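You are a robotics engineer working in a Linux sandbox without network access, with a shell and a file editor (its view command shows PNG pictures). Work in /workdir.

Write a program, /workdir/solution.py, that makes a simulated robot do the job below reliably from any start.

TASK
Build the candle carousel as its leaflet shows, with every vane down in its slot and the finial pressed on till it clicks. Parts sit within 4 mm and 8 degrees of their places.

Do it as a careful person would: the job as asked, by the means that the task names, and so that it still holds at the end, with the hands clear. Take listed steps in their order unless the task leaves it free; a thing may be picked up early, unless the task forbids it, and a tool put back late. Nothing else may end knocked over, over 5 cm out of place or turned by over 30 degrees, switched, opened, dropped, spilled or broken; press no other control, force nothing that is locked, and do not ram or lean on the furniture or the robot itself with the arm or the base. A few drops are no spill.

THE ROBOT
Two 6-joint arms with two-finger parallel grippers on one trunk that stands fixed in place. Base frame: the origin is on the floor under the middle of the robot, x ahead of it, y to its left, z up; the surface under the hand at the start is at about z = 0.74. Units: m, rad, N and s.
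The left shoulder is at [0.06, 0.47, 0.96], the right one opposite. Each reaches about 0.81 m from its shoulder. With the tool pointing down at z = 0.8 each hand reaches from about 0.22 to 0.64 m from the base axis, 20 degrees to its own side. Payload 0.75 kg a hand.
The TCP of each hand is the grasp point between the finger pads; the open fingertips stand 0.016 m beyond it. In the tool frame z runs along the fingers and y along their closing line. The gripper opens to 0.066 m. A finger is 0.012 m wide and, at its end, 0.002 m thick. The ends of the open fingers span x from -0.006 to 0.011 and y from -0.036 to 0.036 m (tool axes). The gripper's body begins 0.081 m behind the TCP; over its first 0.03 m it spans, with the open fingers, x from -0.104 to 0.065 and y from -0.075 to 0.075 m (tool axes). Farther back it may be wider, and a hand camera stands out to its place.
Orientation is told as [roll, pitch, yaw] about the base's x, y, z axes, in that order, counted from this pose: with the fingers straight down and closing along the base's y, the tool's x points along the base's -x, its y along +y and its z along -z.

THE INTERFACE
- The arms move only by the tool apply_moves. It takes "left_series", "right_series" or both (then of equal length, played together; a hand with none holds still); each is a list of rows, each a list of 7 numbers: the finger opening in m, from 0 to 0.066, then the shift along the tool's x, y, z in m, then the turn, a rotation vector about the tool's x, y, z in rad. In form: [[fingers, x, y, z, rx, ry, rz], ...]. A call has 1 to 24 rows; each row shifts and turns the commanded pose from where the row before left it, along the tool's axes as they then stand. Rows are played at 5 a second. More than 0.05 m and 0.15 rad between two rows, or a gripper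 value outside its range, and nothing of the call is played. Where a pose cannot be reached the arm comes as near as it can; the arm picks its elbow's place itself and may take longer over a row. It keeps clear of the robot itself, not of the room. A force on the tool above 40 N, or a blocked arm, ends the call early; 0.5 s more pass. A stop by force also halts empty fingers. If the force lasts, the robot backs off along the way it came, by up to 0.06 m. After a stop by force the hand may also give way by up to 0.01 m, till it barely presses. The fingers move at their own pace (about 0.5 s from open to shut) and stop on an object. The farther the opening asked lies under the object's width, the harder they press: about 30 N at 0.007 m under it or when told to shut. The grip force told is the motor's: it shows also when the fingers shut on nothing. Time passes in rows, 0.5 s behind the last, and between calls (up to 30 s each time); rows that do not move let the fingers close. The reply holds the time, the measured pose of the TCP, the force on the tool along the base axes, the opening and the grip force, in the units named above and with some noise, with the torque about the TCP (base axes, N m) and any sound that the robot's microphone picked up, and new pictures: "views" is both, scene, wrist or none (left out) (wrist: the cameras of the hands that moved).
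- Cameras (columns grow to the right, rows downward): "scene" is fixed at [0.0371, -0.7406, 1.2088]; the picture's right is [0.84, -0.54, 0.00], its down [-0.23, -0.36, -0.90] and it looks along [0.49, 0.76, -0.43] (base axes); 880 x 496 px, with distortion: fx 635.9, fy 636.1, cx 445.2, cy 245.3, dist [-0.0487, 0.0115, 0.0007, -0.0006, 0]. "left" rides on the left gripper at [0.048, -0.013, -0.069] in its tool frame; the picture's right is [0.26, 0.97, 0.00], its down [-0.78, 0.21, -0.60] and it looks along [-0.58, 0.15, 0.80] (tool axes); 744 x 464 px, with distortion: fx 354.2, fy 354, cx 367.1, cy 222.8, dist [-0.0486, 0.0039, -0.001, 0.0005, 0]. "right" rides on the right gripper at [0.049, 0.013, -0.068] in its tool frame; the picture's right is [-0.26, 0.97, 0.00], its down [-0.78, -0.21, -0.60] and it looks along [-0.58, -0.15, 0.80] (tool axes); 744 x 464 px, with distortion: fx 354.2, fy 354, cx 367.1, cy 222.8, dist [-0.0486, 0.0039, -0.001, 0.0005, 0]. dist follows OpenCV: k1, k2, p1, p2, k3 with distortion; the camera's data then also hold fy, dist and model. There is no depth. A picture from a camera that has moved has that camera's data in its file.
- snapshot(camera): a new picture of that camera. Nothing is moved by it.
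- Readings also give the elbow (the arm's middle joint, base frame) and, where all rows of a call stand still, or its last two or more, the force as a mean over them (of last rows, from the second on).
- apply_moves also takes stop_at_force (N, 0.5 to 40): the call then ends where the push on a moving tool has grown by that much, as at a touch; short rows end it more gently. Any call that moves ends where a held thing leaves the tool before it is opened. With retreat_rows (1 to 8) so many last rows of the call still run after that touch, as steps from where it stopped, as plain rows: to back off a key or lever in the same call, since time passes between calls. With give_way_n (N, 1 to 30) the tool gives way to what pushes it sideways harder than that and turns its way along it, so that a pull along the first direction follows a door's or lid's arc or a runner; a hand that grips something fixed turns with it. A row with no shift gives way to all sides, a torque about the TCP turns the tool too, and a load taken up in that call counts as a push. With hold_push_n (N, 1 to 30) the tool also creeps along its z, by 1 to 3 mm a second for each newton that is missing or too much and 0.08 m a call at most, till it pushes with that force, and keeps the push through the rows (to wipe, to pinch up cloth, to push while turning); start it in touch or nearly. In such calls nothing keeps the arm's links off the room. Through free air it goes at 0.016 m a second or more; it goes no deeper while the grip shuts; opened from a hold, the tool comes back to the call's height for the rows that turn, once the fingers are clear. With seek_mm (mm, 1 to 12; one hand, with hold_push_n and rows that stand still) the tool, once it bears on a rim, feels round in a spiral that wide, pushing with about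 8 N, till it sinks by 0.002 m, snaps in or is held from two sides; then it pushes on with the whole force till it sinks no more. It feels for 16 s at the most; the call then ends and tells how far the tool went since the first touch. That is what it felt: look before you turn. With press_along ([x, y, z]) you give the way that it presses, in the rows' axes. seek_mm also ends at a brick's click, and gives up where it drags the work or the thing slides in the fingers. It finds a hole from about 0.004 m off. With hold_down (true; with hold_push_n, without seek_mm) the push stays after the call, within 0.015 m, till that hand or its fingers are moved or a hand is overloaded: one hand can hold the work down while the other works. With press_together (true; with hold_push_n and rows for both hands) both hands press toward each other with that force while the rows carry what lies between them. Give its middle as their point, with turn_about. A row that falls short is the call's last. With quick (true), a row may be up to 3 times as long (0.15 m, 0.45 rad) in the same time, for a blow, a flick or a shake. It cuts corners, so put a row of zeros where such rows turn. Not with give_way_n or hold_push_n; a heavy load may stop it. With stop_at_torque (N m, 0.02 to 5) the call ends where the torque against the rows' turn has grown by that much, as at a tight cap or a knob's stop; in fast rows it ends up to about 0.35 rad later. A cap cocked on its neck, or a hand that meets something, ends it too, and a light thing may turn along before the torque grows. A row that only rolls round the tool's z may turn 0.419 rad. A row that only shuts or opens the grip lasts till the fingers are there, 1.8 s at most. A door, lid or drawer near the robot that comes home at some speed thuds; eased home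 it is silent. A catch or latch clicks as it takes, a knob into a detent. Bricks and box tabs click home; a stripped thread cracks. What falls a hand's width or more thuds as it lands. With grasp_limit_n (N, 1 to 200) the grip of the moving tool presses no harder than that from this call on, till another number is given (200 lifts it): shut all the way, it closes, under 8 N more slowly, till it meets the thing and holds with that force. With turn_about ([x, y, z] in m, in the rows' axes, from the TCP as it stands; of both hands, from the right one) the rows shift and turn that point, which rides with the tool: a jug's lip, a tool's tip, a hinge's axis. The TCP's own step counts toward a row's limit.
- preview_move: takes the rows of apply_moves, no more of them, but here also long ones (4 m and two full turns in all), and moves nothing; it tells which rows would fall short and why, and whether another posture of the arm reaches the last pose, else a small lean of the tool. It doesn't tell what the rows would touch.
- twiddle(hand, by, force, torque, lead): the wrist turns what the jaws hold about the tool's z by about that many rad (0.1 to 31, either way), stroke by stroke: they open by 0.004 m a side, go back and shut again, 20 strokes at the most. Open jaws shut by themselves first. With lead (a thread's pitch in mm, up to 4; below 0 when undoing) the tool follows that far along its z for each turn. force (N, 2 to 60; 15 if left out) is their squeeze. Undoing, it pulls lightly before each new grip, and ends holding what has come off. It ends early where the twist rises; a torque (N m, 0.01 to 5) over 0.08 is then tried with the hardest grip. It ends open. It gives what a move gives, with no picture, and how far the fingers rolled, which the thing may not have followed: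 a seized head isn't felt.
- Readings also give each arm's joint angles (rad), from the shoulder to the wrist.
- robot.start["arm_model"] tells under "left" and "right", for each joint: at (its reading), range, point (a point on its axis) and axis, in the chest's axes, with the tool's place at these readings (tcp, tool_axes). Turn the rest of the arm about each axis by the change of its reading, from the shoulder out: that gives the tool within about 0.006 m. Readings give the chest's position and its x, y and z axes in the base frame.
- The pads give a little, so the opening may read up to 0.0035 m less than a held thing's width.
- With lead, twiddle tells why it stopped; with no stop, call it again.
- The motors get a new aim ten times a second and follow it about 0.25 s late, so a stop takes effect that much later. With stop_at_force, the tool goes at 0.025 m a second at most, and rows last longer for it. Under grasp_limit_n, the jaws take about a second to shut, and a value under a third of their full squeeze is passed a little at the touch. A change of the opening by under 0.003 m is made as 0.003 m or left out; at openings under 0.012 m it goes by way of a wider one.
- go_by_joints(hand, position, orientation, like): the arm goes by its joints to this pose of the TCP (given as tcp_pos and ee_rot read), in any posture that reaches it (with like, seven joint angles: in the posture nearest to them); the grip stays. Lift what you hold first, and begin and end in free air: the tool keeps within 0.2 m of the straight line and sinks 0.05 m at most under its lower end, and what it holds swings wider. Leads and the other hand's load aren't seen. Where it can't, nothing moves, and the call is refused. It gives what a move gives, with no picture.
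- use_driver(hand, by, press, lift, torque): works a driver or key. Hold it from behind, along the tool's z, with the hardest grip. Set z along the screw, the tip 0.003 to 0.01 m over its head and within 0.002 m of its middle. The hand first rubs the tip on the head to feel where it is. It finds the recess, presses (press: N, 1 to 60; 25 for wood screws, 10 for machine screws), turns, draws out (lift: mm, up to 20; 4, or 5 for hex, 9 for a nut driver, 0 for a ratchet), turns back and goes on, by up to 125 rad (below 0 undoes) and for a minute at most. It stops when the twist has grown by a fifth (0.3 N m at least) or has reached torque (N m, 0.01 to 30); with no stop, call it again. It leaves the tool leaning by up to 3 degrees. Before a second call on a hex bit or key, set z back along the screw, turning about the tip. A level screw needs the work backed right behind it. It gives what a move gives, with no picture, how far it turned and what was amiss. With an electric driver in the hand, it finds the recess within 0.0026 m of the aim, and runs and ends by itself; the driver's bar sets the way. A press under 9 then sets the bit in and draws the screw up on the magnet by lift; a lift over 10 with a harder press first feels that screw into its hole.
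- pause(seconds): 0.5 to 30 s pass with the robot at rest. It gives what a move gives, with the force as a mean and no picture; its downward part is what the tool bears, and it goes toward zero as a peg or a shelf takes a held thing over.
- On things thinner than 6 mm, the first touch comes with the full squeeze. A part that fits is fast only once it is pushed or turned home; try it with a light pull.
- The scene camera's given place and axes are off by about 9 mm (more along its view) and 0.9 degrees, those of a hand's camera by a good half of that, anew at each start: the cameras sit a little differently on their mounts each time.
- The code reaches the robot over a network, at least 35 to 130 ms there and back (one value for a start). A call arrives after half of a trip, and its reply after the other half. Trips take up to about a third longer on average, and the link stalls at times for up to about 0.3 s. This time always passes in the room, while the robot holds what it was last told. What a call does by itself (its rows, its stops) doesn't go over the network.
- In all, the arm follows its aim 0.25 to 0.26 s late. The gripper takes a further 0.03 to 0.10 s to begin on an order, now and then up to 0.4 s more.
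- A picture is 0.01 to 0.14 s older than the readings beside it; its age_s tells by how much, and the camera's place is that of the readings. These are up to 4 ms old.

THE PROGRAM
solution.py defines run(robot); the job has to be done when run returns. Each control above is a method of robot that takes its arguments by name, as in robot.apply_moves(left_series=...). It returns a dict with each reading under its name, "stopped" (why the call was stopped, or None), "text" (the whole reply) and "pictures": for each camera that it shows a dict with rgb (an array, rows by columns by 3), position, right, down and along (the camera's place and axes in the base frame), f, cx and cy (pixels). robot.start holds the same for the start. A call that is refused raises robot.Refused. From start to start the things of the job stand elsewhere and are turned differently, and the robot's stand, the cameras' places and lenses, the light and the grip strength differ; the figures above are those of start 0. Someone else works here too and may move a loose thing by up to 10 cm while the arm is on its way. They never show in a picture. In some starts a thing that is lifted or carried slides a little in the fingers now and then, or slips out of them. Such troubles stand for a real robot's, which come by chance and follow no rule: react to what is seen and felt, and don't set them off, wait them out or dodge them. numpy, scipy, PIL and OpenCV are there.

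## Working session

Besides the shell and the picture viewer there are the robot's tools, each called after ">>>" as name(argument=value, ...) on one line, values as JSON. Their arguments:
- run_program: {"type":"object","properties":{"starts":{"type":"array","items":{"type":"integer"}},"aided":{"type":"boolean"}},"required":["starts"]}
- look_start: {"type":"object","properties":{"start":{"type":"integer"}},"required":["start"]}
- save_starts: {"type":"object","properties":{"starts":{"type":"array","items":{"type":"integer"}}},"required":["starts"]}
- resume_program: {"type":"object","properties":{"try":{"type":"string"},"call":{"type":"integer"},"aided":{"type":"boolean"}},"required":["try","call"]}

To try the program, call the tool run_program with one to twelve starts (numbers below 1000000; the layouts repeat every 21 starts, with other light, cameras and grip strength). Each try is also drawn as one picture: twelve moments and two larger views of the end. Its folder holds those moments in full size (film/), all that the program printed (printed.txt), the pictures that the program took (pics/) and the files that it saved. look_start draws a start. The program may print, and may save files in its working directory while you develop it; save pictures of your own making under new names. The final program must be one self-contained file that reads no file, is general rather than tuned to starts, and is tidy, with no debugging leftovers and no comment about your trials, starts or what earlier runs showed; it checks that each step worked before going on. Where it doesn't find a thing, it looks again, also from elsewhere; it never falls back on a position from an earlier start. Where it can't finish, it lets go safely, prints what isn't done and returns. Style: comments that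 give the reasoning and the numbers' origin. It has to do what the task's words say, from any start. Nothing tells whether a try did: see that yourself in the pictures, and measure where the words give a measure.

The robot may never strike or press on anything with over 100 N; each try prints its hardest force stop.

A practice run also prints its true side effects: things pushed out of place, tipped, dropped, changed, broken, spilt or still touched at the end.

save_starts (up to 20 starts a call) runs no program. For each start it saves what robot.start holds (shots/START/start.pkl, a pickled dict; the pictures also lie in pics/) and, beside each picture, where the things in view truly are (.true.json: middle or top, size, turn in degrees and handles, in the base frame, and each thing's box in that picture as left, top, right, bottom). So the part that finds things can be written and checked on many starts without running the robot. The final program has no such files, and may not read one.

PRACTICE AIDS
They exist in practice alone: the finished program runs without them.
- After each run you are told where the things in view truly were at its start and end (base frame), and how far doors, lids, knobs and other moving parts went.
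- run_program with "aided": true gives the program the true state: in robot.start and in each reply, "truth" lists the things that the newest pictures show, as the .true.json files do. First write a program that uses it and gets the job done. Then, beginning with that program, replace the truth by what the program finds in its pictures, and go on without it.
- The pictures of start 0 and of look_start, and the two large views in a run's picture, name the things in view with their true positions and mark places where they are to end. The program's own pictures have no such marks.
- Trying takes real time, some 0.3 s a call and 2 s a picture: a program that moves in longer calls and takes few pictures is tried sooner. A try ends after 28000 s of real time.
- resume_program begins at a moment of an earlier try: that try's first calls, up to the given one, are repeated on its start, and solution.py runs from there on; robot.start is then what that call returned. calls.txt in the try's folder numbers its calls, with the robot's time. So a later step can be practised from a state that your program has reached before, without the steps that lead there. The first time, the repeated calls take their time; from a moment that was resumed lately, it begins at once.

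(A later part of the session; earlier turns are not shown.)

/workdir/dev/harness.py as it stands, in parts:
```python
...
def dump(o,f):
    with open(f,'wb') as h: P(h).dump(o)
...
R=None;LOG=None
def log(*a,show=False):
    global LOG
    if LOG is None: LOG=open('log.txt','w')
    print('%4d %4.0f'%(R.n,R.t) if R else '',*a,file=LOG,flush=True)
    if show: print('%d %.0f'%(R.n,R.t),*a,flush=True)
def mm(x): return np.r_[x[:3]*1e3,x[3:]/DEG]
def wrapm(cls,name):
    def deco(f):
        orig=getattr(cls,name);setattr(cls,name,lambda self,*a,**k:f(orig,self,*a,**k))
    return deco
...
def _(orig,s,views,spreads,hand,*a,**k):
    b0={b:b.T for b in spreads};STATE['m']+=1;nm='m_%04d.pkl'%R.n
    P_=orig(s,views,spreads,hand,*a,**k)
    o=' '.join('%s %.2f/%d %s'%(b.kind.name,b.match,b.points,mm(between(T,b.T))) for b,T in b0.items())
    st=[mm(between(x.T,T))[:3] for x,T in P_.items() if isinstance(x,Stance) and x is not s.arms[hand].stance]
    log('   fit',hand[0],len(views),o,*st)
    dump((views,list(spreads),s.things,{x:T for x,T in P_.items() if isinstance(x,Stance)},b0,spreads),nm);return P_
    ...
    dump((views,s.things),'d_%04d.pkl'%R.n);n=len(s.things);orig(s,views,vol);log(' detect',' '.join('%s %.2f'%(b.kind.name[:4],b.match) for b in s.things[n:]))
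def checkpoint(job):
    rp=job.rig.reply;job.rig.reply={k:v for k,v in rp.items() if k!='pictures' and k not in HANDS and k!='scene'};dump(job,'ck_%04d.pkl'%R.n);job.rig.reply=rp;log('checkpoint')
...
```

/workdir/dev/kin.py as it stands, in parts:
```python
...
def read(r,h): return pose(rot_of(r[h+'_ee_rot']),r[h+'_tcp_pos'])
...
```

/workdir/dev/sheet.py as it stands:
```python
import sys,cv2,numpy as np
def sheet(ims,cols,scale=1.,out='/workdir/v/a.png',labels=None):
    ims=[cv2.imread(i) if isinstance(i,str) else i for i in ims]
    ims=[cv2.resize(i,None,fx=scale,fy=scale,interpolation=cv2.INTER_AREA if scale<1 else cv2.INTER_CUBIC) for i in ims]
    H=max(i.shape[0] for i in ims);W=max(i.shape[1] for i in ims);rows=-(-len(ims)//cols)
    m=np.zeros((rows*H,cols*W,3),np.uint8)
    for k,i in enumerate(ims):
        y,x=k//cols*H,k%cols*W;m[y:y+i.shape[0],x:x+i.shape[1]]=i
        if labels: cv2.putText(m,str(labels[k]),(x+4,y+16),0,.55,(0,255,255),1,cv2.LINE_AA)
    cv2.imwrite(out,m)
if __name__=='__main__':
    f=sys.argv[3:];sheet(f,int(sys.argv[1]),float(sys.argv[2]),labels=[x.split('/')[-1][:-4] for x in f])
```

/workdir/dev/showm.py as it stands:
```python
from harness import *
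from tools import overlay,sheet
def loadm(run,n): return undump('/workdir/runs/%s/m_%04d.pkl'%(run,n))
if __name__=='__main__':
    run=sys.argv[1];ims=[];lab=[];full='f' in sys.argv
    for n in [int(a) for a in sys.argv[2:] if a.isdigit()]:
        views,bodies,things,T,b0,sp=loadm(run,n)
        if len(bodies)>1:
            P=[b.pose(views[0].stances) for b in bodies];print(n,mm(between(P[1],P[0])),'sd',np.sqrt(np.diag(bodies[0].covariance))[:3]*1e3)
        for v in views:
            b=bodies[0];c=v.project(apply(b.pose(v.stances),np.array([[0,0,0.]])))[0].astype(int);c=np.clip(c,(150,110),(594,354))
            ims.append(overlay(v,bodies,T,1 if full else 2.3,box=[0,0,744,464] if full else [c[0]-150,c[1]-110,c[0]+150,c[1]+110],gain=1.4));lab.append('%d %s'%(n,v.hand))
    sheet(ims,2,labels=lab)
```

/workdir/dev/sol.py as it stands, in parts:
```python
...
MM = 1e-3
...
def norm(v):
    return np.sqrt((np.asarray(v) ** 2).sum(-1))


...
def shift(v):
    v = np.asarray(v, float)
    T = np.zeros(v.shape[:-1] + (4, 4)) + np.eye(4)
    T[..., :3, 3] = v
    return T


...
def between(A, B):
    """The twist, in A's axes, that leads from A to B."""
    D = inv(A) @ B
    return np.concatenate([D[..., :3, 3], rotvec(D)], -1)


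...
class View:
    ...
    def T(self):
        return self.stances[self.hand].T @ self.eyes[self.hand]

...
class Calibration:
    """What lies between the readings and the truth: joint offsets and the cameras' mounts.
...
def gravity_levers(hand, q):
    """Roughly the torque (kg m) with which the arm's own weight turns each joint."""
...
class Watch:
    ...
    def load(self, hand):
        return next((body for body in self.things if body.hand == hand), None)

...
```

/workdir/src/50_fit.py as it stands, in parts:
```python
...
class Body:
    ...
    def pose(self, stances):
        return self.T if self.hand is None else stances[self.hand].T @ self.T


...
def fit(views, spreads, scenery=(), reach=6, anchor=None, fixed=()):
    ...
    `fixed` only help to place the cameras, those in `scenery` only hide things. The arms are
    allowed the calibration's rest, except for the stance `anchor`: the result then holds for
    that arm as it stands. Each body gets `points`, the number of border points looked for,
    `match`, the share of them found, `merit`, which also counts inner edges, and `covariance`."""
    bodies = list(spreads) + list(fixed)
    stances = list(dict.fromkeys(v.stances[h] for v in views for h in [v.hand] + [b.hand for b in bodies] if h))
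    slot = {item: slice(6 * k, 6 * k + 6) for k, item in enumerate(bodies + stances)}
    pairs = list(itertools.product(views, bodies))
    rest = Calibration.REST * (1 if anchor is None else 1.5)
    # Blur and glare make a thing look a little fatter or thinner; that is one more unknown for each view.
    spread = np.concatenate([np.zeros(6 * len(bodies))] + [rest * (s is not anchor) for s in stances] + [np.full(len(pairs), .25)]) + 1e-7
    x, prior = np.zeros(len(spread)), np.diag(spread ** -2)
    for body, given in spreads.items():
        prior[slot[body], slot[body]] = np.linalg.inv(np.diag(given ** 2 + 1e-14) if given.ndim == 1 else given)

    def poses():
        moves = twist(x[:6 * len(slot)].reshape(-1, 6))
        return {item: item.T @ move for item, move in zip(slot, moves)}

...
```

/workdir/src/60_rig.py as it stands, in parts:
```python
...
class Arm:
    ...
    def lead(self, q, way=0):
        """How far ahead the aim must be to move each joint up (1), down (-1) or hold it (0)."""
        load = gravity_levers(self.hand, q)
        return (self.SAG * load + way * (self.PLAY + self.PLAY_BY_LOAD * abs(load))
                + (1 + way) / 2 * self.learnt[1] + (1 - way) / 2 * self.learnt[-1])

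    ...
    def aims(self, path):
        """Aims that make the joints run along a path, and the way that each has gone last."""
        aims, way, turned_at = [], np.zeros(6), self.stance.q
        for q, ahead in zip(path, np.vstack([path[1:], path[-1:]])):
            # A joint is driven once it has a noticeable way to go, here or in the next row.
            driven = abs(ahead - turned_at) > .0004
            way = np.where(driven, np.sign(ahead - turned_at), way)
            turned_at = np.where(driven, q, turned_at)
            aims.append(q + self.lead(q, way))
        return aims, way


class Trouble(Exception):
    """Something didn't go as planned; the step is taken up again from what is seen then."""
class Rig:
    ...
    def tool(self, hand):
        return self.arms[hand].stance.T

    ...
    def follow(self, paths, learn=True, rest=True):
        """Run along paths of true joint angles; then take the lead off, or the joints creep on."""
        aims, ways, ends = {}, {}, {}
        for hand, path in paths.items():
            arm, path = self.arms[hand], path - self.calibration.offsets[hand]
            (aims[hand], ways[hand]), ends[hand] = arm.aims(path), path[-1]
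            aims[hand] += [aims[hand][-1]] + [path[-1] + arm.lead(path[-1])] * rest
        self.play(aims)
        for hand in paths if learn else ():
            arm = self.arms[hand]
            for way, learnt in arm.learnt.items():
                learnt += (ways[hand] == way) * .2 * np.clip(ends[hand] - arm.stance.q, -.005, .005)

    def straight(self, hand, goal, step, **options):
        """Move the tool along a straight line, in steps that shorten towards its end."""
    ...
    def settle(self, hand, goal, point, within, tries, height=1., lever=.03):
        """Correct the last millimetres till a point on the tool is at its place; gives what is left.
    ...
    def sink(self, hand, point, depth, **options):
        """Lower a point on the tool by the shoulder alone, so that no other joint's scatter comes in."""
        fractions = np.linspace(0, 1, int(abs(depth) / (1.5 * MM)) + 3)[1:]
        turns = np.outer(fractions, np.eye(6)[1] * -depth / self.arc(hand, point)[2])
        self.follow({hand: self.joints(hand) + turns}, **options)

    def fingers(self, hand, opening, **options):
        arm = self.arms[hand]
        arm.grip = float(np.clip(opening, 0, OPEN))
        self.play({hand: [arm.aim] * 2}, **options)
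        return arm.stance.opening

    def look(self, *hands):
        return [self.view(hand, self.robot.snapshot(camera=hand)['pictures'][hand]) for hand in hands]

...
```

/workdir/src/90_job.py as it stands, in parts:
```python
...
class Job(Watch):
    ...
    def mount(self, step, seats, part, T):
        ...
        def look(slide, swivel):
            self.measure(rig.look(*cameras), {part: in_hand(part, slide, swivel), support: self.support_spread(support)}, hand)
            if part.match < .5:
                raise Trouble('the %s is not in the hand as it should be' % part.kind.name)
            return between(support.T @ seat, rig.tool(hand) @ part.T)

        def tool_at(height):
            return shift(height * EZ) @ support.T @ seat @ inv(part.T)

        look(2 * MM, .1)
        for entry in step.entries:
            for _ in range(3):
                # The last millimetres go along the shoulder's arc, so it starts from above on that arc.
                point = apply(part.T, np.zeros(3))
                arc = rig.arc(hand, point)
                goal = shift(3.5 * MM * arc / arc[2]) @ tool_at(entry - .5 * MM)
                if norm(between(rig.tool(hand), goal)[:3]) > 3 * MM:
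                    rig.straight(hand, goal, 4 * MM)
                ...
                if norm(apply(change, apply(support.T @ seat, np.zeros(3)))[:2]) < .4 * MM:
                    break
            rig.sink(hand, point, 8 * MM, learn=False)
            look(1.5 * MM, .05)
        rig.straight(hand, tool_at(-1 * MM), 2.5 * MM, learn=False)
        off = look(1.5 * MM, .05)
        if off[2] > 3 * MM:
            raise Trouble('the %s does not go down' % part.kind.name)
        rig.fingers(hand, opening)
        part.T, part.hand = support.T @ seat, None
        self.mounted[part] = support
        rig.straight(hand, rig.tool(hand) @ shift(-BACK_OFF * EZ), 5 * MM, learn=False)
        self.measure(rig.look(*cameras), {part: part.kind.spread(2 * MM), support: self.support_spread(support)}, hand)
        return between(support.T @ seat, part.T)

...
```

View /workdir/v/a.png

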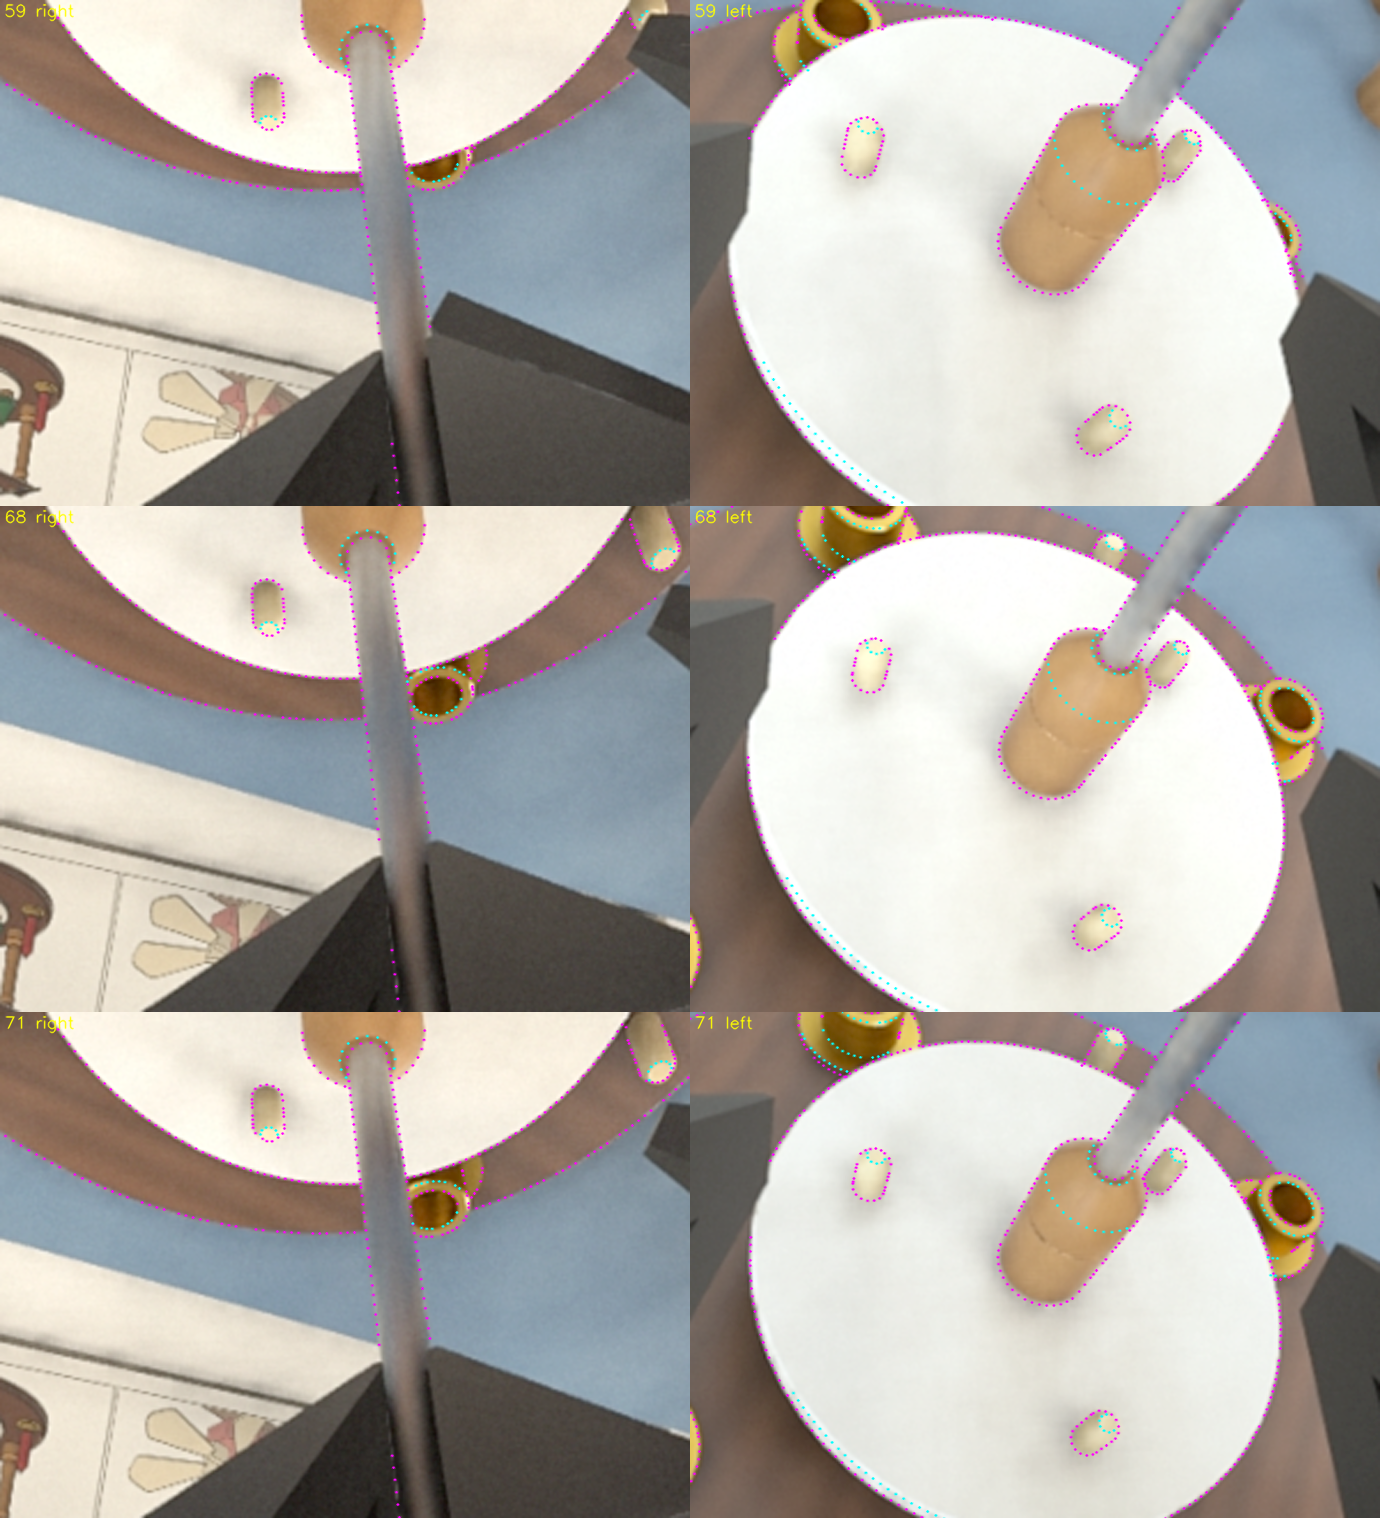

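```bash
cd /workdir; python - <<'E'
def sub(f,a,b,n=1):
    s=open(f).read(); assert a in s,(f,a); open(f,'w').write(s.replace(a,b,n))
f='/workdir/src/60_rig.py'
sub(f,"            aims.append(q + self.lead(q, way))","            aims.append(np.where(way, q + self.lead(q, way), self.aim))")
sub(f,"[path[-1] + arm.lead(path[-1])] * rest","[np.where(ways[hand], path[-1] + arm.lead(path[-1]), arm.aim)] * rest")
sub('/workdir/src/50_fit.py',"rest = Calibration.REST * (1 if anchor is None else 1.5)","""# Between the two arms more is left than between two stances of one.
    rests = [Calibration.REST * (1 if anchor is None else 0 if s is anchor else 1.5 if s.hand == anchor.hand else 5)
             for s in stances]""")
sub('/workdir/src/50_fit.py',"[rest * (s is not anchor) for s in stances]","rests")
f='/workdir/src/90_job.py'
s=open(f).read()
i=s.index("        look(2 * MM, .1)");j=s.index("        rig.fingers(hand, opening)\n        part.T, part.hand = support.T @ seat, None")
s=s[:i]+'''        def off():
            return between(support.T @ seat, rig.tool(hand) @ part.T)

        look(2 * MM, .1)
        for entry in step.entries:
            for attempt in range(6):
                for _ in range(3):
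                    # The last millimetres go along the shoulder's arc, so it starts from above on that arc.
                    point = part.T[:3, 3]
                    arc = rig.arc(hand, point)
                    goal = shift(3.5 * MM * arc / arc[2]) @ tool_at(entry - .5 * MM)
                    if norm(between(rig.tool(hand), goal)[:3]) > 7 * MM:
                        rig.straight(hand, goal, 4 * MM)
                    rig.settle(hand, goal, point, .45 * MM, 6, .25, step.lever)
                    before = off()
                    if norm((look(.7 * MM, .02) - before)[:2]) < .4 * MM:
                        break
                rig.sink(hand, point, off()[2] - entry + 6 * MM, learn=False)
                if look(1.5 * MM, .05)[2] < entry - 2.5 * MM:
                    break
                rig.sink(hand, point, -3 * MM, learn=False)
            else:
                raise Trouble('the %s does not go on' % part.kind.name)
        rig.straight(hand, tool_at(-1 * MM), 2.5 * MM, learn=False)
        for extra in (2, 5, 9):
            if off()[2] > .6 * MM:
                rig.sink(hand, point, off()[2] + extra * MM, learn=False)
        if look(1.5 * MM, .05)[2] > 3 * MM:
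            raise Trouble('the %s does not go down' % part.kind.name)
'''+s[j:]
s=s.replace("            return between(support.T @ seat, rig.tool(hand) @ part.T)\n\n        def tool_at","            return off()\n\n        def tool_at")
open(f,'w').write(s)
f='/workdir/dev/harness.py'
sub(f,"def checkpoint(job):","""MOVES=[]
@wrapm(Rig,'follow')
def _(orig,s,paths,**k):
    pre={h:(s.arms[h].stance.q.copy(),s.arms[h].aim.copy(),{w:v.copy() for w,v in s.arms[h].learnt.items()},s.arms[h].aims(p-s.arms[h].offsets)) for h,p in paths.items()}
    orig(s,paths,**k)
    for h,p in paths.items():
        a=s.arms[h];q0,a0,L,(aims,way)=pre[h]
        MOVES.append(dict(n=R.n,h=h,q0=q0,a0=a0,L=L,aims=np.array(aims),way=way,path=p-a.offsets,q=a.stance.q,aim=a.aim,learn=k.get('learn',True),grip=a.grip))
    pickle.dump(MOVES,open('moves.pkl','wb'))
def checkpoint(job):""")
sub(f,"    st=[mm(between(x.T,T))","""    if len(b0)>1:
        X=[b.pose(s.rig.stances) for b in b0];o=o[:0]+' '.join('%s %.2f/%d d%.1f'%(b.kind.name,b.match,b.points,norm(between(T,b.T)[:3])*1e3) for b,T in b0.items())+' rel %s'%mm(between(X[1],X[0]))
    st=[mm(between(x.T,T))""")
E
./py -c "import harness"; echo 011_start2 42 > resume.txt
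```

```text
(no output)
```

>>> resume_program(try="011_start2", call=42, aided=true)

```text
start 2: the program ran to its end; ended at 990 s after 520 calls; force stops 0; side effects: cc vane0 is still touched; picture: runs/012_start2/film.png
truly, at the start (base frame, m): carousel platter middle [0.619, -0.327, 0.83], turned 4.0 degrees; wooden tree middle [0.657, -0.151, 0.768], turned 3.0 degrees; wooden tree middle [0.596, -0.119, 0.776], turned 128.0 degrees; wooden tree middle [0.657, -0.069, 0.768], turned 26.0 degrees; turned post middle [0.378, -0.14, 0.818], turned -90.0 degrees; turned post middle [0.378, -0.2, 0.818], turned -90.0 degrees; cross beam middle [0.313, 0.03, 0.753], turned -90.0 degrees; small taper middle [0.303, -0.14, 0.784], turned -90.0 degrees; small taper middle [0.303, -0.19, 0.784], turned -90.0 degrees; small taper middle [0.303, -0.24, 0.784], turned -90.0 degrees; small taper middle [0.303, -0.29, 0.784], turned -90.0 degrees; rotor hub middle [0.456, -0.284, 0.763], turned -2.0 degrees; rotor vane middle [0.448, 0.345, 0.759], turned -155.0 degrees; rotor vane middle [0.324, 0.241, 0.759], turned -110.0 degrees; rotor vane middle [0.43, 0.23, 0.761], turned 1.0 degrees; rotor vane middle [0.586, 0.339, 0.758], turned -153.0 degrees
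truly, at the end (base frame, m): carousel platter middle [0.488, 0.03, 0.849], turned 32.0 degrees; wooden tree middle [0.471, -0.002, 0.801], turned 80.0 degrees; wooden tree middle [0.524, 0.031, 0.801], turned 137.0 degrees; wooden tree middle [0.469, 0.06, 0.801], turned -2.0 degrees; turned post middle [0.488, -0.052, 0.834], turned 121.0 degrees; turned post middle [0.488, 0.112, 0.834], turned 1.0 degrees; cross beam middle [0.488, 0.029, 0.894], turned -90.0 degrees; small taper middle [0.428, 0.089, 0.802], turned -58.0 degrees; small taper middle [0.547, 0.089, 0.802], turned -101.0 degrees; small taper middle [0.547, -0.029, 0.802], turned 161.0 degrees; small taper middle [0.428, -0.03, 0.802], turned -124.0 degrees; rotor hub middle [0.488, 0.03, 0.929], turned 99.0 degrees; rotor vane middle [0.399, 0.146, 0.892], turned -139.0 degrees; rotor vane middle [0.324, 0.241, 0.759], turned -110.0 degrees; rotor vane middle [0.43, 0.23, 0.761], turned 0.0 degrees; rotor vane middle [0.586, 0.339, 0.758], turned -153.0 degrees
81 170  mounted platter [-0.1  0.1  0.6  0.   0.  -0.1] 0.95
120 235  mounted tree [-0.4 -0.3  0.  -0.  -0.1  2. ] 0.94
166 308  mounted tree [ 0.8 -0.   0.4  0.4  0.7 -2.9] 0.92
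201 369  mounted tree [ 4.4 -0.3  0.7  0.1 -0.1 -1.6] 0.91
253 452  mounted post [-0.1  0.   0.2  0.3 -0.4  2.7] 0.82
299 527  mounted post [ 0.1 -0.   0.2 -0.2  0.1 -2.3] 0.95
358 618  mounted beam [-0.7 -0.6  0.2  0.  -0.7  0.1] 0.89
392 690  mounted taper [-0.   0.1 -0.2  0.4  0.3  1.3] 0.98
428 760  mounted taper [-0.1 -0.7 -0.2 -2.5  0.3  2. ] 0.98
479 842  mounted taper [-0.3  1.   1.1 -0.3 -0.2  7.1] 0.98
513 899  mounted taper [-0.3 -0.1 -0.8 -0.1  0.1  2.5] 0.90
547 956  mounted hub [ 1.   0.7  0.   1.1 -0.4  1.9] 0.20
562 990 FAILED Trouble('no clear way for the right arm')
562 990 cpu 74
```

```bash
cd /workdir
awk '$1>=166 && $1<=202' runs/012_start2/log.txt | cut -c1-170; echo ...;  awk '$1>=299 && $1<=358' runs/012_start2/log.txt | cut -c1-170; echo ...; awk '$1>=513' runs/012_start2/log.txt | grep -v '^  File\|^    \w' | cut -c1-170
```

```text
 166  308    fit r 2 tree 0.92/291 d1.2 platter 0.71/645 d0.8 rel [-18.4 -30.5   5.4  -0.6   0.8 124.6] [1.9 2.1 1.9]
 166  308  mounted tree [ 0.8 -0.   0.4  0.4  0.7 -2.9] 0.92
 166  308 checkpoint
 166  308  pick tree right [ 658.7 -150.4  738.6] up [-0.  0.  1.] w 26.0 cost 0.2 tilt 45 skew 0 at [ 0.7  0.  15.8]
 169  318    fingers r 34.0->34.2 0.1
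 171  324    fit r 1 tree 0.89/86 [-0.   1.8  1.2  0.4 -0.1  2.4]
 173  326    fit r 2 tree 0.92/234 [-0.2 -1.7 -0.8 -0.4  0.1 -3. ] [-0.2 -0.2  0.2]
 174  329    straight r [-1.1 -0.7 -2.3] F [-8.2 -5.5  0.3] o 34.2
 176  332    settle r 2 0.63 [ 0.1 -0.6 -0.1]
 177  333    fingers r 0.0->24.6 32.8
 178  336    straight r [ 0.3  0.5 -0.1] F [ 2.1  2.5 -1.6] o 24.6
 179  336    fit r 1 tree 0.92/146 [-0.2 -0.2  0.4 -0.5 -0.1  0.1]
 179  336  mount tree right [36.  0.  5.] tilt 44
 185  353    fit r 2 tree 0.85/249 d0.6 platter 0.86/518 d0.5 rel [ 37.4   1.3  27.1   1.2  -0.2 -89.2] [ 1.8 -1.   0.6]
 186  355    straight r [-1.3 -0.9 -1.3] F [ 1.1 -0.3 -2. ] o 24.4
 189  360    settle r 3 0.43 [ 0.1 -0.3  0.3]
 191  360    fit r 2 tree 0.87/250 d0.2 platter 0.82/512 d0.3 rel [ 35.4   0.3  18.8  -0.4   0.2 -89.6] [ 1.7 -1.1  1.1]
 192  362    sink 9.6 [-1.7 -0.6 -7.3] F [-2.  -0.5 -1.2]
 194  362    fit r 2 tree 0.85/243 d0.1 platter 0.79/472 d0.4 rel [ 36.3  -0.1  11.4  -0.5  -0.3 -88.4] [ 1.9 -1.1  1. ]
 195  365    straight r [0.1 0.6 0.8] F [ 0.5  0.9 -1.1] o 24.4
 197  365    fit r 2 tree 0.82/239 d0.3 platter 0.78/445 d1.1 rel [ 35.8  -2.7   5.8   1.1  -1.3 -93.9] [ 1.8 -1.1  0.5]
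 198  366    fingers r 34.0->34.4 0.1
 199  369    straight r [-1.1 -0.3 -0.7] F [-4.3 -1.9 -1.5] o 34.4
 201  369    fit r 2 tree 0.91/292 d3.1 platter 0.83/523 d0.6 rel [ 35.7  -4.4   5.7  -0.1  -0.2 -91.6] [ 1.5 -1.   0.7]
 201  369  mounted tree [ 4.4 -0.3  0.7  0.1 -0.1 -1.6] 0.91
 201  369 checkpoint
 201  369  pick post right [ 379.4 -140.   748.2] up [ 0. -0.  1.] w 15.0 cost 0.1 tilt 38 skew 0 at [-0.6  0.  59.2]
...
 299  527    fit r 2 post 0.95/364 d0.0 base 0.84/593 d0.4 rel [  -0.1   82.    16.2    0.1    0.3 -174.8] [-0.8 -1.6  1.2]
 299  527  mounted post [ 0.1 -0.   0.2 -0.2  0.1 -2.3] 0.95
 299  527 checkpoint
 299  527  pick beam left [314.6  31.6 748.6] up [ 0.2 -0.   1. ] w 22.0 cost 3.3 tilt 22 skew 12 at [0.  1.1 7.8]
 303  541    fingers l 36.2->36.0 0.0
 306  550    fit l 1 beam 0.99/210 [-1.   0.1 -2.   0.1 11.6 -0.1]
 308  552    fit l 2 beam 0.98/406 [-0.3  0.1 -0.  -0.2  0.6  0. ] [-0.1  0.2  0. ]
 309  556    straight l [ 0.8 -0.2  4. ] F [-4.3  4.9  1.3] o 36.0
 312  560    settle l 3 4.17 [ 1.  -2.   3.5]
 313  561    fingers l 0.0->21.6 32.8
 314  564    straight l [-0.3 -0.9  0.6] F [ 2.9 -2.2  0.5] o 21.4
 315  564    fit l 1 beam 0.81/188 [ 1.6  0.3  0.7  0.7 -3.9  0.9]
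 315  564  mount beam left [  0.   0. 141.] tilt 22
 320  576    fit l 2 beam 0.81/329 d0.5 base 0.93/261 d1.3 rel [  0.5  -1.2 192.9  -0.1  -0.4   0. ] [-0.1  1.6  2. ]
 326  585    settle l 6 0.88 [ 0.5 -0.2  0. ]
 328  585    fit l 2 beam 0.82/330 d0.1 base 0.93/260 d0.2 rel [  0.8  -0.2 187.1   0.2  -0.5  -0.2] [-0.1  1.9  1.7]
 329  588    sink 9.1 [ -0.8   0.8 -10.3] F [-9.4  8.  -3.3]
 331  588    fit l 2 beam 0.87/334 d0.1 base 0.93/247 d0.5 rel [  0.2   0.5 176.9   0.9   0.   -0.1] [0.1 2.1 1.3]
 332  591    straight l [-0.  -0.6  0.5] F [ 0.3 -1.7 -1.1] o 21.4
 338  599    settle l 6 0.78 [0.2 0.4 2.3]
 340  599    fit l 2 beam 0.81/391 d0.3 base 0.91/268 d0.6 rel [  0.2  -0.5 161.3   0.1   0.1   0. ] [0.3 2.5 0.5]
 346  608    settle l 6 0.90 [ 0.5 -0.5  3.1]
 348  608    fit l 2 beam 0.81/391 d0.0 base 0.90/276 d0.3 rel [  0.5  -0.7 162.3  -0.   -0.1  -0.1] [0.3 2.7 0.5]
 349  611    sink 12.3 [ -0.4  -0.1 -11.2] F [-8.4  7.7 -2.1]
 351  611    fit l 2 beam 0.77/411 d0.2 base 0.93/270 d0.3 rel [  0.2  -1.1 151.1   0.6   0.6  -0.2] [-0.1  2.4  0.4]
 352  614    straight l [ 0.  -0.8  1.4] F [13.9 -9.4  4.2] o 21.4
 354  614    fit l 2 beam 0.85/430 d0.1 base 0.88/295 d0.3 rel [ -0.   -0.7 141.2   0.    0.2  -0. ] [-0.   2.4  0.2]
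 355  615    fingers l 30.0->30.4 0.0
 356  618    straight l [ 0.6 -0.1  0.1] F [ 15.9 -10.8   3.3] o 30.4
 358  618    fit l 2 beam 0.89/471 d0.7 base 0.87/327 d0.7 rel [ -0.7  -0.6 141.2   0.   -0.7   0.1] [0.5 2.  1.1]
 358  618  mounted beam [-0.7 -0.6  0.2  0.  -0.7  0.1] 0.89
 358  618 checkpoint
 358  618  pick taper right [ 304.1 -240.1  747.2] up [-0.  0.  1.] w 12.8 cost 0.1 tilt 52 skew 0 at [-0.8  0.  53.4]
...
 513  899    fit l 2 taper 0.90/150 d0.6 base 0.73/374 d0.5 rel [ -59.3   59.7   17.2    0.1    0.1 -110. ] [-0.1 -0.3  1.8]
 513  899  mounted taper [-0.3 -0.1 -0.8 -0.1  0.1  2.5] 0.90
 513  899 checkpoint
 513  899  pick hub right [ 457.4 -284.2  747.3] up [ 0. -0.  1.] w 54.0 cost 0.6 tilt 38 skew 0 at [-0.  -0.6 11.2]
 515  906    fingers r 62.0->61.4 0.0
 518  915    fit r 1 hub 0.93/125 [-0.6 -0.1  0.6 -0.4 -0.1 -0.1]
 520  917    fit r 2 hub 0.93/351 [-0.1  0.3 -0.2  0.2  0.  -0.1] [-0.   0.1  0.1]
 521  920    straight r [ 0.8  1.  -0.3] F [ 3.9  1.9 -4.5] o 61.4
 523  923    settle r 2 0.88 [-0.7 -0.3 -0.5]
 524  924    fingers r 0.0->53.2 32.6
 525  927    straight r [-0.6  0.5  2.1] F [-4.4 -5.6 -0.5] o 53.2
 526  927    fit r 1 hub 0.92/224 [ 0.3 -0.2 -0.1 -0.1  0.  -0.1]
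 526  927  mount hub right [  0.   0. 157.] tilt 37
 532  942    fit r 2 hub 0.85/315 d0.1 platter 0.81/75 d2.1 rel [ -0.4   0.2 177.4   0.3  -0.1  90. ] [-1.5  0.3  0. ]
 533  945    straight r [-0.2 -0.1 -1.2] F [-8.  -8.2 -4.6] o 53.2
 534  946    settle r 1 0.31 [-0.1 -0.2 -0.9]
 536  946    fit r 2 hub 0.87/326 d0.0 platter 0.83/43 d0.6 rel [  0.   -0.2 166.9  -0.2  -0.2  89.8] [-1.6  0.5  0.3]
 537  949    sink 7.9 [ -0.4  -0.  -10. ] F [ 2.9  4.2 -1. ]
 539  949    fit r 2 hub 0.88/342 d0.0 platter 0.83/18 d0.3 rel [ -0.2  -0.4 157.1  -1.1  -0.5  89.9] [-1.5  0.3  0.2]
 540  950    straight r [-1.3  0.1  1.6] F [-6.4 -5.2 -4. ] o 53.2
 541  952    sink 2.6 [-1.   0.3 -2.3] F [-8.  -7.8 -4.5]
 543  952    fit r 2 hub 0.90/351 d0.0 platter 0.81/17 d1.0 rel [ -0.   -0.4 155.9  -1.1   0.3  90.3] [-1.4  0.4  0.5]
 544  953    fingers r 62.0->62.0 0.1
 545  956    straight r [-0.3  0.6  1.5] F [7.1 6.3 1. ] o 62.0
 547  956    fit r 2 hub 0.20/355 d1.5 platter 0.31/16 d1.7 rel [ -0.7   1.  157.    1.1   0.5  91.9] [-3.2 -0.   0.7]
 547  956  mounted hub [ 1.   0.7  0.   1.1 -0.4  1.9] 0.20
 547  956 checkpoint
 547  956  pick vane left [485.9 365.9 759.4] up [-0.1 -0.4  0.9] w 6.2 cost 1.4 tilt 28 skew 0 at [ 3.8  0.  12.3]
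 550  964    fingers l 14.2->14.4 0.1
 553  973    fit l 1 vane 0.72/84 [-0.4 -0.7  2.5 -3.9 -0.2 -0.7]
 555  975    fit l 2 vane 0.74/167 [-0.1  0.   0.3  1.   2.1  0.9] [ 0.  -0.   0.1]
 556  978    straight l [-0.9 -0.1  0.4] F [-9.4  4.5 -1.4] o 14.4
 557  979    settle l 1 0.89 [-0.6  0.   0.7]
 558  980    fingers l 0.0->5.8 32.8
 559  984    straight l [0.8 0.  1.5] F [ 8.7 -3.5 -0.6] o 5.8
 560  984    fit l 1 vane 0.69/63 [ 1.6 -0.5 -2.5 -0.4 -0.7 -1.5]
 560  984  handover left [426.6 187.9 876.3] w 2.2 at [32.9 -0.3 11.7]
 562  990    fingers r 13.0->13.0 0.1
 562  990 Traceback (most recent call last):
                                                                                                                ~~~~^^^^^^^^^^^^^^^^^^^^^
    ~~~~~~~^^^^^^^^^^^^^^^^^^^^^^^^^^^^^^^^^^^^^^^^^^^^^^^^^^^^^^^^^^^^^^^^^^^^^^^^^^^^^^^^^^^^
sol.Trouble: no clear way for the right arm
 562  990 FAILED Trouble('no clear way for the right arm')
 562  990 cpu 74
```

```bash
cd /workdir; grep -h "settle" runs/012_start2/log.txt | awk '{printf "%s/%s ", $5,$6}'; echo; grep -h "sink" runs/012_start2/log.txt | cut -c1-60 | awk '{$2="";printf "%s; ", $0}' | sed 's/F.[^;]*;/;/g'; ls runs/012_start2/film
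```

```text
1/0.81 6/0.85 3/0.93 6/0.62 3/1.17 6/1.14 6/0.76 2/0.63 3/0.43 2/0.88 3/0.30 2/0.28 6/1.27 1/0.94 2/0.44 5/0.44 3/4.17 6/0.88 6/0.78 6/0.90 2/0.91 6/0.65 3/1.12 6/0.25 1/0.92 2/0.44 6/0.92 6/0.65 6/0.56 3/1.00 1/0.33 2/0.88 1/0.31 1/0.89 
69  sink 9.9 [-1.1 -1.8 -8.3] ; 73  sink 2.8 [ 0.2 0.7 -0. ] ; 74  sink 5.8 [ 0.3 0.5 -0. ] ; 75  sink 9.8 [-0.2 0.6 -0. ] ; 111  sink 11.2 [ -2. -2.2 -10.2] ; 157  sink 10.7 [ -3. -2.2 -11. ] ; 192  sink 9.6 [-1.7 -0.6 -7.3] ; 226  sink 8.7 [-0.9 -1. -4.1] ; 229  sink -3.0 [ 0.1 -0.1 -0.3] ; 242  sink 9.1 [-2.4 -1.5 -7.8] ; 246  sink 2.8 [-0. -0. -0.1] ; 247  sink 5.7 [ 0.1 -0.1 -0.1] ; 278  sink 9.7 [ 0.4 -1.2 -4.2] ; 281  sink -3.0 [ 0.8 3. 10.7] ; 290  sink 9.5 [-0.6 -1.7 -7.8] ; 329  sink 9.1 [ -0.8 0.8 -10.3] ; 349  sink 12.3 [ -0.4 -0.1 -11.2] ; 383  sink 8.0 [-0.9 -0.7 -6.7] ; 386  sink 2.9 [-0.1 0.1 0.1] ; 387  sink 5.9 [ 0.4 0.3 -0. ] ; 388  sink 9.9 [-0.2 0.1 -0.1] ; 419  sink 9.0 [-1.5 1.1 -8.8] ; 422  sink 2.7 [ 0.3 -0.1 0. ] ; 423  sink 5.7 [ 0.1 -0.3 0. ] ; 424  sink 9.7 [-0.1 -0.4 0. ] ; 448  sink 9.8 [-0.6 -1.2 -5.6] ; 450  sink -3.0 [1.2 1.6 7.5] ; 472  sink 10.1 [-1.6 -1.5 -8.5] ; 475  sink 4.4 [-0.6 -0.5 -2.3] ; 504  sink 8.4 [-1.6 1.4 -7. ] ; 537  sink 7.9 [ -0.4 -0. -10. ] ; 541  sink 2.6 [-1. 0.3 -2.3] ; 00_0s.png
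01_39s.png
02_84s.png
03_118s.png
04_170s.png
05_243s.png
06_336s.png
07_472s.png
08_647s.png
09_757s.png
10_888s.png
11_990s.png
```

```bash
cd /workdir; cat > dev/mv.py <<'E'
from tools import *
np.set_printoptions(precision=1,linewidth=220)
M=pickle.load(open(f'runs/{sys.argv[1]}/moves.pkl','rb'));a,b=int(sys.argv[2]),int(sys.argv[3])
f=lambda x:' '.join('%5.1f'%v for v in x*1e3)
for m in M:
    if a<=m['n']<=b:
        print(m['n'],m['h'][0],'%2d'%len(m['path']),'want',f(np.clip(m['path'][-1]-m['q0'],-.099,.099)),'| err',f(m['q']-m['path'][-1]),'| lead',f(m['aims'][-1]-m['q']),'| rest',f(m['aim']-m['q']))
print(m['q'],gravity_levers(m['h'],m['q']))
E
./py dev/mv.py 012_start2 60 69;  ./py dev/mv.py 012_start2 216 242; ./py dev/mv.py 012_start2 320 329
```

```text
60 r  5 want   1.7   8.3  16.5  -2.6 -23.2   3.3 | err  -0.7   4.1  -2.2  -1.2   0.4  -1.1 | lead   3.1 -14.0   2.2  -1.8  -7.2   6.5 | rest   0.2 -36.0  -4.3   1.7  -4.2   1.2
61 r  2 want   0.0  -2.6   0.0   0.0   0.0  13.2 | err   0.3   1.3   5.0   0.3  -3.4  -1.1 | lead  -0.1 -55.2  -9.3   1.4  -0.8   6.7 | rest  -0.1 -33.6  -9.3   1.4  -0.8   1.3
62 r  2 want   0.0  -3.8   0.0   0.0   0.0   0.0 | err  -0.3   0.2   0.2   1.9  -1.5  -1.9 | lead   0.2 -54.4  -9.5  -0.5   0.6   3.2 | rest   0.2 -32.6  -9.5  -0.5   0.6   3.2
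63 r  2 want   0.0   0.0   0.0   0.0   0.0  -6.5 | err   0.0  -0.2  -3.8  -2.3   8.2   3.3 | lead   0.2 -32.5  -5.7   1.9  -7.6  -8.6 | rest   0.2 -32.5  -5.7   1.9  -7.6  -3.0
64 r  2 want   0.0   0.0   0.0   0.0   0.0   9.0 | err  -0.0  -0.0  -0.2   2.3  -0.0  -0.7 | lead   0.2 -32.4  -5.5  -0.5  -7.5   6.6 | rest   0.2 -32.4  -5.5  -0.5  -7.5   0.7
65 r  2 want   0.0   0.0   0.0   0.0   0.0  -8.6 | err  -0.0  -0.0   0.0  -2.2  -4.1   0.4 | lead   0.2 -32.4  -5.5   1.7  -3.4  -6.4 | rest   0.2 -32.4  -5.5   1.7  -3.4  -0.4
66 r  2 want   0.0   0.0   0.0   0.0   0.0   6.7 | err  -0.0  -0.3   1.8   4.1  -1.0  -3.6 | lead   0.2 -32.1  -7.3  -2.4  -2.4   9.6 | rest   0.2 -32.1  -7.3  -2.4  -2.4   3.6
69 r  8 want   0.0  15.0   0.0   0.0   0.0   0.0 | err  -0.5  -2.0  -0.9  -0.1   0.6  -0.0 | lead   0.7  -8.8  -6.4  -2.3  -3.1   3.6 | rest   0.7 -30.6  -6.4  -2.3  -3.1   3.6
[-0.2  0.6  1.8 -1.4  1.3 -0.3] [ 0.   0.8  0.3  0.1 -0.1 -0. ]
217 l 34 want -99.0  99.0 -99.0  99.0 -95.5 -99.0 | err   1.1 -10.6   9.1  -4.1  -1.5   3.9 | lead   2.0  -0.1 -21.5   9.1   3.7  -8.5 | rest  -1.6 -23.3 -14.2   5.3   0.3  -4.5
220 r  5 want  -0.7  11.9   9.6   7.5 -21.2 -15.8 | err  -1.2   6.1  -8.3  -2.2   8.9  -0.3 | lead   2.4 -11.2   5.9   6.1 -11.5  -0.1 | rest   5.3 -35.2   0.3  -0.6  -8.0   4.4
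221 r  2 want   1.5  -2.2   0.0   0.0   0.0 -13.6 | err  -1.1  -0.2  10.2  -1.4  -9.5  -1.5 | lead   8.2 -53.0  -9.9   0.8   1.5   1.1 | rest   5.4 -29.4  -9.9   0.8   1.5   5.6
222 r  2 want   2.1  -5.4   0.0   0.0   0.0   7.9 | err  -1.0   5.4 -11.4  -0.4   7.5   4.2 | lead   8.3 -58.5   1.5   1.2  -6.0   4.5 | rest   5.4 -34.9   1.5   1.2  -6.0   0.1
223 r  2 want   0.8   0.0   0.0   0.0   0.0   0.0 | err  -0.4  -1.0   3.1   0.3  -1.5  -1.7 | lead   7.9 -34.0  -1.6   0.9  -4.5   1.9 | rest   4.9 -34.0  -1.6   0.9  -4.5   1.9
226 r  7 want   0.0  14.9   0.0   0.0   0.0   0.0 | err  -0.0  -5.5  -5.3  -2.0   3.7   3.7 | lead   4.9  -0.6   3.7   2.9  -8.2  -1.8 | rest   4.9 -24.6   3.7   2.9  -8.2  -1.8
229 r  4 want   0.0  -5.1   0.0   0.0   0.0   0.0 | err  -0.0   4.3   2.6  -0.2  -2.0  -2.1 | lead   4.9 -58.5   1.2   3.1  -6.2   0.3 | rest   4.9 -34.4   1.2   3.1  -6.2   0.3
230 r  2 want   0.0  -7.3   0.0   0.0   0.0   5.4 | err  -0.1  -0.4   9.2   2.1  -5.6  -2.1 | lead   5.0 -53.8  -8.0   1.0  -0.6   9.9 | rest   5.0 -29.7  -8.0   1.0  -0.6   6.0
231 r  2 want   0.0  -3.9   0.0   0.0   0.0  -5.2 | err   0.1   0.7   0.2  -0.1   0.2  -3.0 | lead   4.9 -54.8  -8.2   1.1  -0.8   2.9 | rest   4.9 -30.8  -8.2   1.1  -0.8   7.0
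234 r  2 want   0.0   0.0   0.0   0.0   0.0  -7.5 | err   0.1   0.2 -10.0   0.0   6.9   7.6 | lead   4.7 -31.0   1.8   1.1  -7.7  -7.1 | rest   4.7 -31.0   1.8   1.1  -7.7  -3.2
235 r  2 want   0.0   4.0   0.0   0.0   0.0  -4.5 | err  -0.5   2.8   6.6  -0.1  -5.1  -0.7 | lead   5.3  -8.9  -4.8   1.2  -2.5   0.2 | rest   5.3 -33.0  -4.8   1.2  -2.5   4.6
236 r  2 want   0.0  -6.1   0.0   0.0   0.0   0.0 | err   0.1   5.9  -0.4   0.5   1.4  -1.8 | lead   5.2 -60.2  -4.4   0.7  -3.9   6.3 | rest   5.2 -36.4  -4.4   0.7  -3.9   6.3
237 r  2 want   0.0  -5.7   0.0   0.0   0.0   0.0 | err   0.1   5.0  -2.6  -0.7   2.0   3.0 | lead   5.1 -60.2  -1.8   1.4  -5.9   3.3 | rest   5.1 -35.9  -1.8   1.4  -5.9   3.3
238 r  2 want   0.0   0.0  -5.7   0.0   0.0  17.2 | err   0.0  -0.5  -6.7   0.2  -0.3   0.8 | lead   5.0 -35.5  -6.8   1.1  -5.6   7.4 | rest   5.0 -35.5  -0.8   1.1  -5.6   3.1
239 r  2 want   0.0   0.0   7.0   0.0   0.0   0.0 | err   0.4   0.2  -2.2   0.1  -3.2  -2.2 | lead   4.6 -35.7   0.8   1.0  -2.4   5.4 | rest   4.6 -35.7  -4.7   1.0  -2.4   5.4
242 r  8 want   0.0  15.6   0.0   0.0   0.0   0.0 | err  -0.2  -2.0  -0.3   0.0   1.7   0.0 | lead   4.8  -4.7  -4.4   1.0  -4.1   5.3 | rest   4.8 -29.5  -4.4   1.0  -4.1   5.3
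[-0.2  0.6  1.8 -1.4  1.3 -0.3] [ 0.   0.8  0.3  0.1 -0.1 -0. ]
321 l  2 want   0.9   4.6   6.4   0.0   0.0   0.0 | err   1.4   6.5   7.1  -4.1  -1.0   1.2 | lead   0.9 -12.8  -5.5   1.5   0.6  -1.6 | rest  -2.5 -36.9 -13.0   1.5   0.6  -1.6
322 l  2 want   0.0  -6.9  -5.4   0.0   0.0   0.0 | err  -0.6   2.0  -3.3   2.1   1.4  -5.0 | lead  -1.9 -56.5 -10.0  -0.7  -0.8   3.4 | rest  -1.9 -32.9  -3.0  -0.7  -0.8   3.4
323 l  2 want   0.0   0.0   0.0   0.0   0.0   7.1 | err  -0.0  -1.2 -13.6   0.1  12.8  -5.5 | lead  -1.9 -31.7  10.6  -0.7 -13.6   6.5 | rest  -1.9 -31.7  10.6  -0.7 -13.6   3.3
324 l  2 want   0.0   0.0  15.9   0.0 -13.7   5.9 | err  -0.5   0.3  -5.8  -0.3   2.7  -3.9 | lead  -1.4 -32.0   6.4  -0.5  -8.4   5.9 | rest  -1.4 -32.0  -0.2  -0.5  -4.3   2.3
325 l  2 want   0.0   2.2   0.0   0.0   0.0   0.0 | err   0.1   7.7 -19.6  -3.0  14.2   3.3 | lead  -1.5 -14.9  19.4   2.5 -18.5  -1.0 | rest  -1.5 -38.8  19.4   2.5 -18.5  -1.0
326 l  2 want   1.6   0.0   0.0   0.0   0.0   0.0 | err   0.1   0.5   7.1   0.1  -5.4  -2.0 | lead   1.8 -39.2  12.3   2.4 -13.1   1.0 | rest  -1.4 -39.2  12.3   2.4 -13.1   1.0
329 l  8 want   0.0  14.9   0.0   0.0   0.0   0.0 | err  -0.2  -4.0  11.3   1.1  -5.1  -0.9 | lead  -1.2  -4.3   1.0   1.4  -8.0   1.9 | rest  -1.2 -27.8   1.0   1.4  -8.0   1.9
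[-0.2  0.6  1.8 -1.4  1.3 -0.3] [ 0.   0.8  0.3  0.1 -0.1 -0. ]
```

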